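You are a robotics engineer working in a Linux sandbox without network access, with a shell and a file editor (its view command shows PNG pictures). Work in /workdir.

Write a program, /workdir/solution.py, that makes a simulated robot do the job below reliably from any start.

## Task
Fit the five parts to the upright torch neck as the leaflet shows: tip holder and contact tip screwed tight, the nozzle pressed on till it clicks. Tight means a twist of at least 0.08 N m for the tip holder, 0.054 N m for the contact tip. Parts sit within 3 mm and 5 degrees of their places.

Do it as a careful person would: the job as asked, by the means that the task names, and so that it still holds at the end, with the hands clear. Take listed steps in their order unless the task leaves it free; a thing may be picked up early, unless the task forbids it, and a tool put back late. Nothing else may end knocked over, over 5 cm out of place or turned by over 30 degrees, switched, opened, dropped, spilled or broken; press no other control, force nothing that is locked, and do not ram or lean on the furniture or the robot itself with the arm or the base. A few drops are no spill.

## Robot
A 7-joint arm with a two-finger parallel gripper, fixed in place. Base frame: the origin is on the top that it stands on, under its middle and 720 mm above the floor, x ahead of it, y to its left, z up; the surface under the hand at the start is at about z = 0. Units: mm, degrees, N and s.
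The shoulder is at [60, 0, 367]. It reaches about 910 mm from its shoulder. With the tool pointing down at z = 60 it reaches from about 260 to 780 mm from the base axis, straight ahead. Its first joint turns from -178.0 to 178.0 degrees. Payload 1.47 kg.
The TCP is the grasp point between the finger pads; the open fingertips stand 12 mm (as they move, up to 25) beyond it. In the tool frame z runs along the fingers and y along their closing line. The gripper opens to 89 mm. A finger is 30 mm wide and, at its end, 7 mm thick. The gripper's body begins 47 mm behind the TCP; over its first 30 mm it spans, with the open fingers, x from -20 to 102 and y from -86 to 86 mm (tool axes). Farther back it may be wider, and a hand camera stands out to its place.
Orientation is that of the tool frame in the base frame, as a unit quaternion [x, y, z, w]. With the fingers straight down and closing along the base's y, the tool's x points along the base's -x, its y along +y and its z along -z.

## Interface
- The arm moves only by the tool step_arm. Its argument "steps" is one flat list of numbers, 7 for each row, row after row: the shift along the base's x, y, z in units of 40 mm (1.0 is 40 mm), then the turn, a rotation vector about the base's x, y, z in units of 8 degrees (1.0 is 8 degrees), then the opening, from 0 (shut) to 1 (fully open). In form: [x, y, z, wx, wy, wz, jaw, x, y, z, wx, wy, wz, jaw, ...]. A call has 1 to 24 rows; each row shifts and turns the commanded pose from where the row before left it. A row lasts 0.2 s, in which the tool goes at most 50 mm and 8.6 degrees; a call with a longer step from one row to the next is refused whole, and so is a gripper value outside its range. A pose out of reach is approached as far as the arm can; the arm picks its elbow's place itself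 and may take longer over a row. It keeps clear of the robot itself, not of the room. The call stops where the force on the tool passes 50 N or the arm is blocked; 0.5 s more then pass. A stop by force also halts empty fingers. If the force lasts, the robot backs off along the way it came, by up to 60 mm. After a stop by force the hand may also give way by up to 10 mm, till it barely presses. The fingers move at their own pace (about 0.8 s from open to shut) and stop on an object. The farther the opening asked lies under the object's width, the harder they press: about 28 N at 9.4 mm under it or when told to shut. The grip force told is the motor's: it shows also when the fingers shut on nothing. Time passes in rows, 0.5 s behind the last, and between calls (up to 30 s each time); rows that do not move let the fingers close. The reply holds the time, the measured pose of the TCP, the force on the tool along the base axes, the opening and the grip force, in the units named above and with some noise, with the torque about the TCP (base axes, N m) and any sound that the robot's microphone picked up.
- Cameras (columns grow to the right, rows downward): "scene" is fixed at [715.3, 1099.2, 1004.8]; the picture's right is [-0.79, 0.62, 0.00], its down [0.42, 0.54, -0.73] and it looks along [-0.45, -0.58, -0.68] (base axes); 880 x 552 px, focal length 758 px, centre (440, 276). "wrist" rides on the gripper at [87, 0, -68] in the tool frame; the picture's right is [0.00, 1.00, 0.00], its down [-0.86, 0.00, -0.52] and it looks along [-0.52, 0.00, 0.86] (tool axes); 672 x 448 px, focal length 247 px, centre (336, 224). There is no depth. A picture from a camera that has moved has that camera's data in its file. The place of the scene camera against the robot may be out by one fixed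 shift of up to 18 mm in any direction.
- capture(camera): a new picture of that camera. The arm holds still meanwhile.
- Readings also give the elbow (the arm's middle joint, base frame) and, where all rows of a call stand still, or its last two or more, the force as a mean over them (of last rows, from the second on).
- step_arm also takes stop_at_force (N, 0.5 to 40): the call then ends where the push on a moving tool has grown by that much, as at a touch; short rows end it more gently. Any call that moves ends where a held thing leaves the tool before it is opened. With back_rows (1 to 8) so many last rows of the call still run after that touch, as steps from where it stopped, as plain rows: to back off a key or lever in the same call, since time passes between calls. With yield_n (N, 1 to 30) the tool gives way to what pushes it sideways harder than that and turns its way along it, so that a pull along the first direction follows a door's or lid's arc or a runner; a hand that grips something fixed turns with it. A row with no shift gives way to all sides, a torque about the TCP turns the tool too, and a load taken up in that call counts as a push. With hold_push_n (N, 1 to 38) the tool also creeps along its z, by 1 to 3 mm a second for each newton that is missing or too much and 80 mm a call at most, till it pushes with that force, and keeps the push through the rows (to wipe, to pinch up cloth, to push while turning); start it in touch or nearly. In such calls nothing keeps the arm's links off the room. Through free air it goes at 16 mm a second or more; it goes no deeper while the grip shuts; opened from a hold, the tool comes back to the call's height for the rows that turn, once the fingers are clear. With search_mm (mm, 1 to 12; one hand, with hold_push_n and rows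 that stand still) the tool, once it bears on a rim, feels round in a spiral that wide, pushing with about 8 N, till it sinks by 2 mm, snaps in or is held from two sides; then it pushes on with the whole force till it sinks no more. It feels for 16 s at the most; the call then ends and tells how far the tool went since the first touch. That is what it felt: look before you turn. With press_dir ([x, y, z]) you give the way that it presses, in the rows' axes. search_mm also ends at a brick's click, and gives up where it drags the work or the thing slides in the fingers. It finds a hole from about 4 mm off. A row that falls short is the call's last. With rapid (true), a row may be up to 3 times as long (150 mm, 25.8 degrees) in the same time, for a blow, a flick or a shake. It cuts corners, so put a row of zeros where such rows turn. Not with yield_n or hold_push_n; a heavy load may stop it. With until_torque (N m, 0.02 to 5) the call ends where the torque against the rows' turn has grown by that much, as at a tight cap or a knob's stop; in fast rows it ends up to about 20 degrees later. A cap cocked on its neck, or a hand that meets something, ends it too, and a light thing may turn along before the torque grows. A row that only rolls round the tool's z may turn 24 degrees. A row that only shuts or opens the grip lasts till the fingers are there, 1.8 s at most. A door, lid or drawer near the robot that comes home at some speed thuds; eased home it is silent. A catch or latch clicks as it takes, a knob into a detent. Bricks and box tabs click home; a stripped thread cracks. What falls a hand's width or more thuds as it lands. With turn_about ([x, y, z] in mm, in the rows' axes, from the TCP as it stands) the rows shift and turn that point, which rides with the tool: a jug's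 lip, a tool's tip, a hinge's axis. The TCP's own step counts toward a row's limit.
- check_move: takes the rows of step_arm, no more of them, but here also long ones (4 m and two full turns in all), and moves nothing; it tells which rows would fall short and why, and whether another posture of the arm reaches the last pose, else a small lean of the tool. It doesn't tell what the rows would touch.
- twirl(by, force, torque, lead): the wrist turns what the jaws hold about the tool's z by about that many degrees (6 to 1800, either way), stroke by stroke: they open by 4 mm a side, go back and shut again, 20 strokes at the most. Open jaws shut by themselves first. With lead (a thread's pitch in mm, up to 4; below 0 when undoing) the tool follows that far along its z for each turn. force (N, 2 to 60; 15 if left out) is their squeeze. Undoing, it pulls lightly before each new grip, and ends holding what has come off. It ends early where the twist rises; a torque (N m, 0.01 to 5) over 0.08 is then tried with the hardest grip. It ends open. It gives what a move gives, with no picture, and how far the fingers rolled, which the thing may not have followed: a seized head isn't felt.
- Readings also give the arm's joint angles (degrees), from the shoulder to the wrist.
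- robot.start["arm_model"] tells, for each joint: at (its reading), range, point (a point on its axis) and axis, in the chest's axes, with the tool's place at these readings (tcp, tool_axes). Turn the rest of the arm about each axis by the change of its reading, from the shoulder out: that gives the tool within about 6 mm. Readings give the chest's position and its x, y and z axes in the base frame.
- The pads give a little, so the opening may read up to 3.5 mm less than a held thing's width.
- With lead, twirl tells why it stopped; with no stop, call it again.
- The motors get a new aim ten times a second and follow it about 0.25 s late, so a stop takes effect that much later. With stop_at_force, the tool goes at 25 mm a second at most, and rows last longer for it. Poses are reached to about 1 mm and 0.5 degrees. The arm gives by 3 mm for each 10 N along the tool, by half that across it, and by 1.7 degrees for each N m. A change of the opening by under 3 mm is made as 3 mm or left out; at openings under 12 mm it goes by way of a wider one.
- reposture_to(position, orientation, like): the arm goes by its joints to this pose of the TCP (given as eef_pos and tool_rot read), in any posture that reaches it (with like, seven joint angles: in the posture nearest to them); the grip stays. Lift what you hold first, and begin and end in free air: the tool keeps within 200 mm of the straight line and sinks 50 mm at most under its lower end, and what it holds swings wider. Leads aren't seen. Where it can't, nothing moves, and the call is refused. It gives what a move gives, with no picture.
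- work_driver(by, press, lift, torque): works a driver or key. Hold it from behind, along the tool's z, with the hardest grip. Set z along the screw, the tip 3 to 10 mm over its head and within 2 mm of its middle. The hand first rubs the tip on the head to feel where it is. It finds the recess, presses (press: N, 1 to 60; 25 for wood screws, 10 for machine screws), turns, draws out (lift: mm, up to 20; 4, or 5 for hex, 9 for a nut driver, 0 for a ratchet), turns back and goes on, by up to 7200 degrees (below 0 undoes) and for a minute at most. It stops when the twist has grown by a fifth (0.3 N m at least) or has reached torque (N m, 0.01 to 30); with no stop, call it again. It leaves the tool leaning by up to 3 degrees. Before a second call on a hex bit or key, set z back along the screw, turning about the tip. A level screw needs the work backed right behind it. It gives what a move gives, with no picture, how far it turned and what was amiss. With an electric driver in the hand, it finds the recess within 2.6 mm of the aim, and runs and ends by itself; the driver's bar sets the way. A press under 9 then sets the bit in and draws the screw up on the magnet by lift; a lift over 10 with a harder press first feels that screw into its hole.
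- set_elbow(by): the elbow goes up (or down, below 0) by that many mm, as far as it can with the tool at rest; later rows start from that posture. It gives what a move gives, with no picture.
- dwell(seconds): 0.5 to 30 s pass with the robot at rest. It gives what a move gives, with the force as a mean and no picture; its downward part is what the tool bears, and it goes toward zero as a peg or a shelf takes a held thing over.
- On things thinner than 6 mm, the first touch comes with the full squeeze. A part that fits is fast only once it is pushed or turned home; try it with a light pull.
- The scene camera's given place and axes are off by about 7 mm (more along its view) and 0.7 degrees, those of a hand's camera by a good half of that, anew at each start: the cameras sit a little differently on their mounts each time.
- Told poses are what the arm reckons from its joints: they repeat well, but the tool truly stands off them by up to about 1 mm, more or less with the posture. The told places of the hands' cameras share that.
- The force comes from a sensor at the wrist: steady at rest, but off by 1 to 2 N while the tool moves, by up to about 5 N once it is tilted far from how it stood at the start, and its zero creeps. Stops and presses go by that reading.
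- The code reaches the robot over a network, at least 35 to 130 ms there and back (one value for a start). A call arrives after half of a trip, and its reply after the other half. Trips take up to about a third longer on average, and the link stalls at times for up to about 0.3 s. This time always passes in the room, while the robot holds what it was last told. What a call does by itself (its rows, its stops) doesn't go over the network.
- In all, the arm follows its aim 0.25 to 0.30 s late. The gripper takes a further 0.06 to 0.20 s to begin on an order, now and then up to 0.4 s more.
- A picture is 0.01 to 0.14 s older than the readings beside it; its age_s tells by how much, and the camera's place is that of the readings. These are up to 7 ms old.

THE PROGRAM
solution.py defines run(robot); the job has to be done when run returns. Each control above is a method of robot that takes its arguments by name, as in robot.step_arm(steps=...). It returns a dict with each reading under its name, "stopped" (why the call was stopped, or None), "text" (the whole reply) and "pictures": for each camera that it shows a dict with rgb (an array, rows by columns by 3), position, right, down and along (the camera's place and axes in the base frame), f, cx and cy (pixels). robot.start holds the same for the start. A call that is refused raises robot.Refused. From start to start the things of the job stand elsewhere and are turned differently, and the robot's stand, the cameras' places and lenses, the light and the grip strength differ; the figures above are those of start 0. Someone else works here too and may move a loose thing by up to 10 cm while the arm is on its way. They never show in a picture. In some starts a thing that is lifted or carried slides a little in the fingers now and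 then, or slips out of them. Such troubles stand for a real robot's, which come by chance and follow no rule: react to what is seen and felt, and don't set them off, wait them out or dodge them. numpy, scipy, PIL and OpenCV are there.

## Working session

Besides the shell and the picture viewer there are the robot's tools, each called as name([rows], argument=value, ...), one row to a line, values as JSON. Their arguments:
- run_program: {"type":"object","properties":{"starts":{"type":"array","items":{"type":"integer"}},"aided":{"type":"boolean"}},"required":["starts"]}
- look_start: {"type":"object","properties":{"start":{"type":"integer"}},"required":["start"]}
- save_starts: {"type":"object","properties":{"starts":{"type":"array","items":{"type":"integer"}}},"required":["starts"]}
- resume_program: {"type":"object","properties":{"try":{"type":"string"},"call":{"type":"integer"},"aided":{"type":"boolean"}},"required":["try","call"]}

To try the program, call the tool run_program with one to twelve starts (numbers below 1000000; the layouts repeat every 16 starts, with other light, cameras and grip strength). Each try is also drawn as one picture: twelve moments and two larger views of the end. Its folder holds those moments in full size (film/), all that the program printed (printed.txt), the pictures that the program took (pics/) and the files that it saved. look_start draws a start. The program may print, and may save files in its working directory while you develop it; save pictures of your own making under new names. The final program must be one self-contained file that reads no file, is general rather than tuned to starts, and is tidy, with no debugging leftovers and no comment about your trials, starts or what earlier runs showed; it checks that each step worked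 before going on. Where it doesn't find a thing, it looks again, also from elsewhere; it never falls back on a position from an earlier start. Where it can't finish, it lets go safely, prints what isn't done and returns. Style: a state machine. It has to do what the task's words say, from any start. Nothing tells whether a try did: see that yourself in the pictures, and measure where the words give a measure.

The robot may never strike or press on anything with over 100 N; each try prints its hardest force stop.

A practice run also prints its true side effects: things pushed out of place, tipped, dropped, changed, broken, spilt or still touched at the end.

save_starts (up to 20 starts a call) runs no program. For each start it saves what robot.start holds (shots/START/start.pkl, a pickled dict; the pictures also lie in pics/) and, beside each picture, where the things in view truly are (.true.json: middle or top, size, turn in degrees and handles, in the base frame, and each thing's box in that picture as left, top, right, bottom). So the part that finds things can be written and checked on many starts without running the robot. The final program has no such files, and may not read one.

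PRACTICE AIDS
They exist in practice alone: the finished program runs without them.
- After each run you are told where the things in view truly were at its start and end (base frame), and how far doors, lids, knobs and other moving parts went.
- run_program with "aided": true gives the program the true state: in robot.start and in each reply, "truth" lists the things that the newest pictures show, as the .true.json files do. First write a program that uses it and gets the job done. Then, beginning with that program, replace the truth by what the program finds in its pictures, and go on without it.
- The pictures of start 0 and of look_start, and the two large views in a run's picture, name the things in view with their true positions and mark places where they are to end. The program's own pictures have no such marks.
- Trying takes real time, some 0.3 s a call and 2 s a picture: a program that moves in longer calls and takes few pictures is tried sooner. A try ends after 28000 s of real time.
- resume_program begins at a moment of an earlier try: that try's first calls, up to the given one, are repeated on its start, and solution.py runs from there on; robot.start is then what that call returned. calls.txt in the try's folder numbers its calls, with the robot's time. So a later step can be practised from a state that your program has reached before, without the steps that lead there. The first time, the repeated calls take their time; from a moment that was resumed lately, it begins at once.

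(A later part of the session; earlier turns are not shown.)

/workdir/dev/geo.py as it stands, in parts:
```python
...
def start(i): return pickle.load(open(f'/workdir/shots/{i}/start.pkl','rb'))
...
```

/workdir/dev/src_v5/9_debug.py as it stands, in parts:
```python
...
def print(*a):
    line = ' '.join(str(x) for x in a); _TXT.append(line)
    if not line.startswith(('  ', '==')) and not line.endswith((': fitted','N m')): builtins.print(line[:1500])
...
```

run_program(starts=[60000,60017,60034,60051,60070,60087,60104,60122,60139,60157,60174,60191])

```text
start 60000: the program ran to its end; ended at 886 s after 446 calls; force stops 0; side effects: none; picture: runs/069_start60000/film.png
truly, at the start (base frame, mm): insulating ring middle [119.0, 285.0, 6.0], turned 78.0 degrees; gas diffuser middle [245.0, 523.0, 10.0], turned -129.0 degrees; tip holder middle [49.0, 442.0, 8.0], turned 113.0 degrees; contact tip middle [25.0, 532.0, 6.0], turned 116.0 degrees; gas nozzle middle [72.0, 557.0, 14.0], turned -28.0 degrees; leaflet middle [-219.0, 374.0, 133.0], turned 80.0 degrees
truly, at the end (base frame, mm): insulating ring middle [152.0, 414.0, 91.0], turned 107.0 degrees; contact tip middle [152.0, 415.0, 149.0], turned -34.0 degrees; gas nozzle middle [152.0, 415.0, 133.0], turned -62.0 degrees; leaflet middle [-219.0, 374.0, 133.0], turned 80.0 degrees
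insulating ring: fitted
tip holder: tightened with 0.158 N m
tip holder: fitted
gas diffuser: fitted
contact tip: tightened with 0.087 N m
contact tip: fitted
gas nozzle: pressed on, and it has clicked
gas nozzle: fitted
All five parts are fitted.

start 60017: the program ran to its end; ended at 916 s after 456 calls; force stops 0; side effects: none; picture: runs/069_start60017/film.png
truly, at the start (base frame, mm): insulating ring middle [280.0, 227.0, 6.0], turned 76.0 degrees; gas diffuser middle [568.0, 196.0, 10.0], turned -104.0 degrees; tip holder middle [224.0, 77.0, 8.0], turned 23.0 degrees; contact tip middle [312.0, 100.0, 6.0], turned 56.0 degrees; gas nozzle middle [633.0, 248.0, 14.0], turned -33.0 degrees
truly, at the end (base frame, mm): insulating ring middle [437.0, 150.0, 91.0], turned 52.0 degrees; contact tip middle [436.0, 151.0, 149.0], turned -95.0 degrees; gas nozzle middle [437.0, 151.0, 134.0], turned -99.0 degrees; leaflet middle [211.0, 416.0, 133.0], turned 45.0 degrees
insulating ring: fitted
tip holder: tightened with 0.188 N m
tip holder: fitted
gas diffuser: fitted
contact tip: tightened with 0.089 N m
contact tip: fitted
gas nozzle: pressed on, and it has clicked
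gas nozzle: fitted
All five parts are fitted.

start 60034: the program ran to its end; ended at 1043 s after 539 calls; force stops 0; side effects: none; picture: runs/069_start60034/film.png
truly, at the start (base frame, mm): insulating ring middle [324.0, 426.0, 6.0], turned 178.0 degrees; gas diffuser middle [560.0, 482.0, 10.0], turned 160.0 degrees; tip holder middle [423.0, 108.0, 8.0], turned 13.0 degrees; contact tip middle [225.0, 354.0, 6.0], turned -88.0 degrees; gas nozzle middle [663.0, 266.0, 14.0], turned -44.0 degrees; leaflet middle [504.0, -54.0, 133.0], turned -176.0 degrees
truly, at the end (base frame, mm): insulating ring middle [435.0, 252.0, 91.0], turned 154.0 degrees; contact tip middle [435.0, 252.0, 149.0], turned 37.0 degrees; gas nozzle middle [435.0, 252.0, 133.0], turned 154.0 degrees; leaflet middle [504.0, -54.0, 133.0], turned -176.0 degrees
insulating ring: fitted
tip holder: tightened with 0.137 N m
tip holder: fitted
gas diffuser: fitted
contact tip: it slipped out of the fingers
contact tip: it slipped out of the fingers
contact tip: tightened with 0.095 N m
contact tip: fitted
gas nozzle: pressed on, and it has clicked
gas nozzle: fitted
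All five parts are fitted.

start 60051: the program ran to its end; ended at 801 s after 418 calls; force stops 1, the hardest at 50 N; side effects: none; picture: runs/069_start60051/film.png
truly, at the start (base frame, mm): insulating ring middle [649.0, 402.0, 6.0], turned -54.0 degrees; gas diffuser middle [382.0, 276.0, 10.0], turned 26.0 degrees; tip holder middle [438.0, 20.0, 8.0], turned 71.0 degrees; contact tip middle [367.0, 136.0, 6.0], turned -20.0 degrees; gas nozzle middle [639.0, 159.0, 14.0], turned 162.0 degrees; leaflet middle [680.0, -42.0, 133.0], turned -139.0 degrees
truly, at the end (base frame, mm): insulating ring middle [483.0, 203.0, 91.0], turned -61.0 degrees; contact tip middle [483.0, 203.0, 149.0], turned 146.0 degrees; gas nozzle middle [483.0, 203.0, 133.0], turned 147.0 degrees; leaflet middle [680.0, -42.0, 133.0], turned -139.0 degrees
insulating ring: fitted
tip holder: tightened with 0.140 N m
tip holder: fitted
gas diffuser: fitted
contact tip: tightened with 0.090 N m
contact tip: fitted
gas nozzle: pressed on, and it has clicked
gas nozzle: fitted
All five parts are fitted.

start 60070: the program ran to its end; ended at 858 s after 439 calls; force stops 0; side effects: none; picture: runs/069_start60070/film.png
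truly, at the start (base frame, mm): insulating ring middle [449.0, -168.0, 6.0], turned -41.0 degrees; gas diffuser middle [362.0, -380.0, 10.0], turned 163.0 degrees; tip holder middle [496.0, -336.0, 8.0], turned 23.0 degrees; contact tip middle [396.0, -331.0, 8.0], turned -91.0 degrees; gas nozzle middle [278.0, -279.0, 14.0], turned -94.0 degrees; leaflet middle [182.0, -491.0, 133.0], turned 128.0 degrees
truly, at the end (base frame, mm): insulating ring middle [415.0, -271.0, 91.0], turned -54.0 degrees; contact tip middle [415.0, -271.0, 149.0], turned 75.0 degrees; gas nozzle middle [415.0, -271.0, 133.0], turned -103.0 degrees; leaflet middle [182.0, -491.0, 133.0], turned 128.0 degrees
insulating ring: fitted
tip holder: tightened with 0.140 N m
tip holder: fitted
gas diffuser: fitted
contact tip: tightened with 0.120 N m
contact tip: fitted
gas nozzle: pressed on, and it has clicked
gas nozzle: fitted
All five parts are fitted.

start 60087: the program ran to its end; ended at 818 s after 414 calls; force stops 1, the hardest at 50 N; side effects: none; picture: runs/069_start60087/film.png
truly, at the start (base frame, mm): insulating ring middle [206.0, 305.0, 6.0], turned 151.0 degrees; gas diffuser middle [264.0, 287.0, 10.0], turned -88.0 degrees; tip holder middle [294.0, 545.0, 8.0], turned 72.0 degrees; contact tip middle [332.0, 673.0, 6.0], turned -101.0 degrees; gas nozzle middle [311.0, 604.0, 14.0], turned 168.0 degrees; leaflet middle [-29.0, 510.0, 133.0], turned 105.0 degrees
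truly, at the end (base frame, mm): insulating ring middle [202.0, 415.0, 91.0], turned 158.0 degrees; contact tip middle [202.0, 415.0, 149.0], turned -49.0 degrees; gas nozzle middle [202.0, 415.0, 133.0], turned -51.0 degrees; leaflet middle [-29.0, 510.0, 133.0], turned 105.0 degrees
insulating ring: fitted
tip holder: tightened with 0.161 N m
tip holder: fitted
gas diffuser: fitted
contact tip: tightened with 0.086 N m
contact tip: fitted
gas nozzle: pressed on, and it has clicked
gas nozzle: fitted
All five parts are fitted.

start 60104: the program ran to its end; ended at 849 s after 443 calls; force stops 0; side effects: none; picture: runs/069_start60104/film.png
truly, at the start (base frame, mm): insulating ring middle [115.0, 392.0, 6.0], turned 114.0 degrees; gas diffuser middle [278.0, 354.0, 10.0], turned -128.0 degrees; tip holder middle [211.0, 317.0, 8.0], turned -161.0 degrees; contact tip middle [162.0, 475.0, 6.0], turned 140.0 degrees; gas nozzle middle [240.0, 730.0, 14.0], turned -139.0 degrees; leaflet middle [-70.0, 542.0, 133.0], turned 103.0 degrees
truly, at the end (base frame, mm): insulating ring middle [252.0, 465.0, 91.0], turned 145.0 degrees; contact tip middle [252.0, 465.0, 149.0], turned -100.0 degrees; gas nozzle middle [252.0, 465.0, 133.0], turned -52.0 degrees; leaflet middle [-70.0, 542.0, 133.0], turned 103.0 degrees
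insulating ring: fitted
tip holder: tightened with 0.170 N m
tip holder: fitted
gas diffuser: fitted
contact tip: it slipped out of the fingers
contact tip: tightened with 0.100 N m
contact tip: fitted
gas nozzle: pressed on, and it has clicked
gas nozzle: fitted
All five parts are fitted.

start 60122: the program ran to its end; ended at 873 s after 452 calls; force stops 0; side effects: none; picture: runs/069_start60122/film.png
truly, at the start (base frame, mm): insulating ring middle [320.0, 103.0, 6.0], turned 60.0 degrees; gas diffuser middle [323.0, 268.0, 10.0], turned 30.0 degrees; tip holder middle [443.0, 288.0, 8.0], turned -149.0 degrees; contact tip middle [539.0, 108.0, 6.0], turned 56.0 degrees; gas nozzle middle [733.0, 169.0, 14.0], turned -19.0 degrees
truly, at the end (base frame, mm): insulating ring middle [485.0, 201.0, 91.0], turned 33.0 degrees; contact tip middle [485.0, 202.0, 149.0], turned 145.0 degrees; gas nozzle middle [485.0, 202.0, 134.0], turned 159.0 degrees; leaflet middle [518.0, -106.0, 133.0], turned -176.0 degrees
insulating ring: fitted
tip holder: not found
tip holder: tightened with 0.141 N m
tip holder: fitted
gas diffuser: fitted
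contact tip: tightened with 0.097 N m
contact tip: fitted
gas nozzle: pressed on, and it has clicked
gas nozzle: fitted
All five parts are fitted.

start 60139: the program ran to its end; ended at 908 s after 435 calls; force stops 0; side effects: none; picture: runs/069_start60139/film.png
truly, at the start (base frame, mm): insulating ring middle [222.0, 392.0, 6.0], turned -143.0 degrees; gas diffuser middle [431.0, 263.0, 10.0], turned -161.0 degrees; tip holder middle [470.0, 422.0, 8.0], turned -47.0 degrees; contact tip middle [396.0, 216.0, 6.0], turned -167.0 degrees; gas nozzle middle [416.0, 335.0, 14.0], turned -136.0 degrees; leaflet middle [448.0, 51.0, 133.0], turned -143.0 degrees
truly, at the end (base frame, mm): insulating ring middle [342.0, 344.0, 91.0], turned -158.0 degrees; contact tip middle [342.0, 344.0, 149.0], turned 162.0 degrees; gas nozzle middle [342.0, 345.0, 133.0], turned -176.0 degrees; leaflet middle [448.0, 51.0, 133.0], turned -143.0 degrees
insulating ring: fitted
tip holder: tightened with 0.133 N m
tip holder: fitted
gas diffuser: fitted
contact tip: tightened with 0.110 N m
contact tip: fitted
gas nozzle: pressed on, and it has clicked
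gas nozzle: fitted
All five parts are fitted.

start 60157: the program ran to its end; ended at 845 s after 432 calls; force stops 0; side effects: none; picture: runs/069_start60157/film.png
truly, at the start (base frame, mm): insulating ring middle [520.0, -296.0, 6.0], turned -125.0 degrees; gas diffuser middle [592.0, -340.0, 10.0], turned -79.0 degrees; tip holder middle [339.0, -348.0, 8.0], turned 30.0 degrees; contact tip middle [383.0, -129.0, 6.0], turned 109.0 degrees; gas nozzle middle [658.0, -232.0, 14.0], turned 12.0 degrees; leaflet middle [564.0, -519.0, 133.0], turned -178.0 degrees
truly, at the end (base frame, mm): insulating ring middle [485.0, -199.0, 91.0], turned -110.0 degrees; contact tip middle [485.0, -198.0, 149.0], turned 93.0 degrees; gas nozzle middle [485.0, -198.0, 134.0], turned 96.0 degrees; leaflet middle [564.0, -519.0, 133.0], turned -178.0 degrees
insulating ring: not found
insulating ring: fitted
tip holder: tightened with 0.149 N m
tip holder: fitted
gas diffuser: fitted
contact tip: tightened with 0.093 N m
contact tip: fitted
gas nozzle: pressed on, and it has clicked
gas nozzle: fitted
All five parts are fitted.

start 60174: the program ran to its end; ended at 926 s after 480 calls; force stops 0; side effects: none; picture: runs/069_start60174/film.png
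truly, at the start (base frame, mm): insulating ring middle [442.0, 135.0, 6.0], turned -155.0 degrees; gas diffuser middle [267.0, 91.0, 10.0], turned -57.0 degrees; tip holder middle [509.0, 407.0, 8.0], turned -26.0 degrees; contact tip middle [623.0, 98.0, 6.0], turned -17.0 degrees; gas nozzle middle [429.0, 322.0, 14.0], turned 26.0 degrees; leaflet middle [244.0, 495.0, 133.0], turned 45.0 degrees
truly, at the end (base frame, mm): insulating ring middle [437.0, 222.0, 91.0], turned -53.0 degrees; contact tip middle [436.0, 221.0, 149.0], turned -87.0 degrees; gas nozzle middle [436.0, 221.0, 133.0], turned -92.0 degrees; leaflet middle [244.0, 495.0, 133.0], turned 45.0 degrees
insulating ring: fitted
tip holder: it slipped out of the fingers
tip holder: it slipped out of the fingers
tip holder: tightened with 0.173 N m
tip holder: fitted
gas diffuser: fitted
contact tip: tightened with 0.099 N m
contact tip: fitted
gas nozzle: pressed on, and it has clicked
gas nozzle: fitted
All five parts are fitted.

start 60191: the program ran to its end; ended at 906 s after 461 calls; force stops 0; side effects: none; picture: runs/069_start60191/film.png
truly, at the start (base frame, mm): insulating ring middle [487.0, 132.0, 6.0], turned -110.0 degrees; gas diffuser middle [589.0, 217.0, 10.0], turned 89.0 degrees; tip holder middle [352.0, 401.0, 8.0], turned 35.0 degrees; contact tip middle [422.0, 163.0, 6.0], turned 112.0 degrees; gas nozzle middle [537.0, 218.0, 14.0], turned -86.0 degrees; leaflet middle [387.0, -58.0, 133.0], turned -163.0 degrees
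truly, at the end (base frame, mm): insulating ring middle [435.0, 252.0, 91.0], turned -94.0 degrees; contact tip middle [435.0, 252.0, 149.0], turned 145.0 degrees; gas nozzle middle [435.0, 252.0, 133.0], turned 155.0 degrees; leaflet middle [387.0, -58.0, 133.0], turned -163.0 degrees
insulating ring: fitted
tip holder: tightened with 0.137 N m
tip holder: fitted
gas diffuser: it is no longer where it was
gas diffuser: fitted
contact tip: tightened with 0.102 N m
contact tip: fitted
gas nozzle: pressed on, and it has clicked
gas nozzle: fitted
All five parts are fitted.
```

View /workdir/runs/069_start60087/film.png

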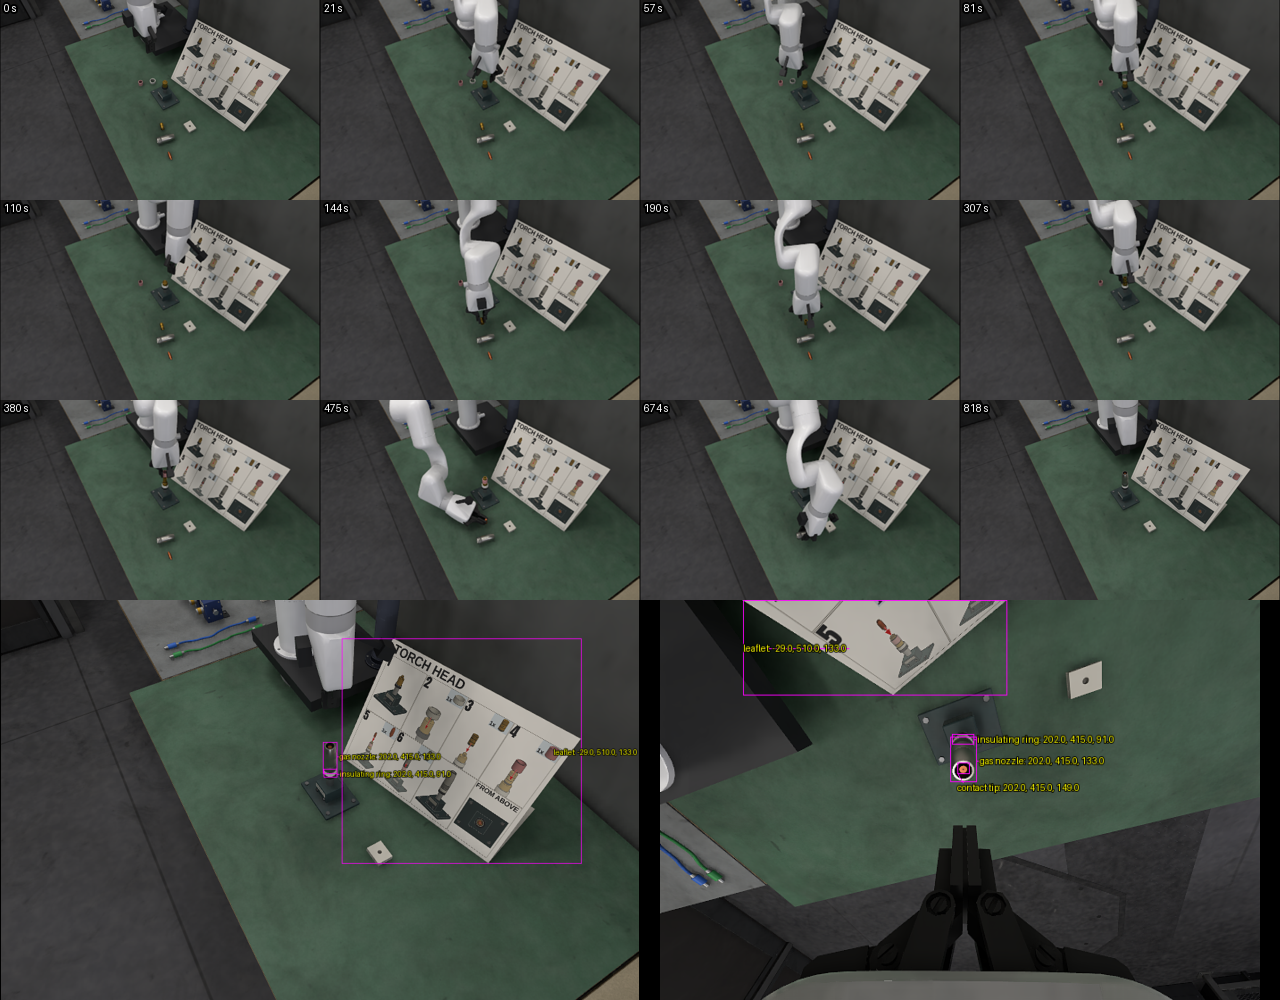

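```bash
cd /workdir; cmp solution.py dev/final_v4.py && cmp solution.py runs/069_start60191/solution.py && echo "solution.py is the tested clean build"; ls runs/069_start60087/film runs/069_start60051/film; tail -32 runs/069_start60087/calls.txt | tr '\n' ';'; echo; tail -32 runs/069_start60051/calls.txt | tr '\n' ';'; echo; grep -h "passed its limit" runs/0[4-6]*/debug.txt | grep -c "heard: snap"; grep -h "passed its limit" runs/06*/debug.txt | cut -c1-150
```

```text
solution.py is the tested clean build
runs/069_start60051/film:
00_0s.png
01_20s.png
02_48s.png
03_88s.png
04_113s.png
05_142s.png
06_181s.png
07_225s.png
08_343s.png
09_471s.png
10_648s.png
11_801s.png

runs/069_start60087/film:
00_0s.png
01_21s.png
02_57s.png
03_81s.png
04_110s.png
05_144s.png
06_190s.png
07_307s.png
08_380s.png
09_475s.png
10_674s.png
11_818s.png
383 769.7 s step_arm;384 773.5 s step_arm;385 774.7 s step_arm;386 776.3 s step_arm;387 777.4 s step_arm;388 778.6 s step_arm;389 779.8 s step_arm;390 780.9 s step_arm;391 782.1 s step_arm;392 783.3 s step_arm;393 784.4 s step_arm;394 785.6 s step_arm;395 786.8 s step_arm;396 787.9 s step_arm;397 789.0 s step_arm;398 790.4 s step_arm;399 794.2 s step_arm;400 795.4 s step_arm;401 796.4 s step_arm;402 798.0 s step_arm;403 799.1 s step_arm;404 800.3 s step_arm;405 801.5 s step_arm;406 802.8 s step_arm;407 804.2 s step_arm;408 805.2 s step_arm;409 806.9 s step_arm;410 812.3 s step_arm;411 814.2 s step_arm;412 815.3 s step_arm;413 816.3 s step_arm;414 817.7 s step_arm;
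387 752.7 s step_arm;388 754.0 s step_arm;389 755.6 s step_arm;390 759.3 s step_arm;391 760.6 s step_arm;392 762.1 s step_arm;393 763.3 s step_arm;394 764.5 s step_arm;395 765.6 s step_arm;396 766.8 s step_arm;397 767.9 s step_arm;398 769.0 s step_arm;399 770.2 s step_arm;400 771.3 s step_arm;401 772.4 s step_arm;402 773.8 s step_arm;403 777.7 s step_arm;404 779.0 s step_arm;405 780.0 s step_arm;406 781.5 s step_arm;407 782.7 s step_arm;408 783.8 s step_arm;409 785.0 s step_arm;410 786.6 s step_arm;411 787.9 s step_arm;412 788.9 s step_arm;413 790.6 s step_arm;414 796.0 s step_arm;415 797.6 s step_arm;416 799.0 s step_arm;417 799.9 s step_arm;418 801.3 s step_arm;
5
   [428] step t857.1 [152.3,415.0,122.5] F[-0.9,0.3,0.5] M0.05 w27.2 q[73,14,5,139,-2,27,2]    ['heard: snap', 'stops so far: 1, the hardest at 50 N',
   [402] step t788.3 [414.6,-270.4,122.3] F[-0.5,-0.9,0.0] M0.05 w28.1 q[-34,17,-3,134,1,28,-1]    ['heard: snap', 'stops so far: 1, the hardest at 50
```

```bash
cd /workdir; cat > solution.py <<'E'
def run(robot):
    print("\n".join(l for l in robot.start["text"].split("\n") if l.startswith(("t:", "eef_pos", "heard", "stop"))))
E
```

```text
(no output)
```

resume_program(try="069_start60087", call=396)

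```text
start 60087: the program ran to its end; ended at 788 s after 0 calls; force stops 1, the hardest at 50 N; side effects: th nozzle is still touched; picture: runs/070_start60087/film.png
truly, at the start (base frame, mm): insulating ring middle [206.0, 305.0, 6.0], turned 151.0 degrees; gas diffuser middle [264.0, 287.0, 10.0], turned -88.0 degrees; tip holder middle [294.0, 545.0, 8.0], turned 72.0 degrees; contact tip middle [332.0, 673.0, 6.0], turned -101.0 degrees; gas nozzle middle [311.0, 604.0, 14.0], turned 168.0 degrees; leaflet middle [-29.0, 510.0, 133.0], turned 105.0 degrees
truly, at the end (base frame, mm): insulating ring middle [202.0, 415.0, 91.0], turned 158.0 degrees; gas nozzle middle [202.0, 415.0, 133.0], turned -51.0 degrees; leaflet middle [-29.0, 510.0, 133.0], turned 105.0 degrees
t: 787.9
eef_pos: [202.1, 414.4, 122.2]
heard: snap
stops so far: 1, the hardest at 50 N
stopped in row 3: the force on the tool passed its limit at 50 N (the readings are from after the stop); the commanded pose is now the measured one
```

resume_program(try="069_start60051", call=400)

```text
start 60051: the program ran to its end; ended at 771 s after 0 calls; force stops 1, the hardest at 50 N; side effects: th nozzle is still touched; picture: runs/071_start60051/film.png
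truly, at the start (base frame, mm): insulating ring middle [649.0, 402.0, 6.0], turned -54.0 degrees; gas diffuser middle [382.0, 276.0, 10.0], turned 26.0 degrees; tip holder middle [438.0, 20.0, 8.0], turned 71.0 degrees; contact tip middle [367.0, 136.0, 6.0], turned -20.0 degrees; gas nozzle middle [639.0, 159.0, 14.0], turned 162.0 degrees; leaflet middle [680.0, -42.0, 133.0], turned -139.0 degrees
truly, at the end (base frame, mm): insulating ring middle [483.0, 203.0, 91.0], turned -61.0 degrees; gas nozzle middle [483.0, 203.0, 133.0], turned 147.0 degrees; leaflet middle [680.0, -42.0, 133.0], turned -139.0 degrees
t: 771.3
eef_pos: [482.6, 203.0, 122.9]
heard: snap
stops so far: 1, the hardest at 50 N
stopped in row 3: the force on the tool passed its limit at 50 N (the readings are from after the stop); the commanded pose is now the measured one
```

```bash
cd /workdir; cp dev/final_v4.py solution.py; cmp solution.py runs/069_start60191/solution.py && echo "restored: identical to the tested build"; python -m py_compile solution.py && tail -4 solution.py
```

```text
restored: identical to the tested build


def run(robot):
    Job(robot).run()
```

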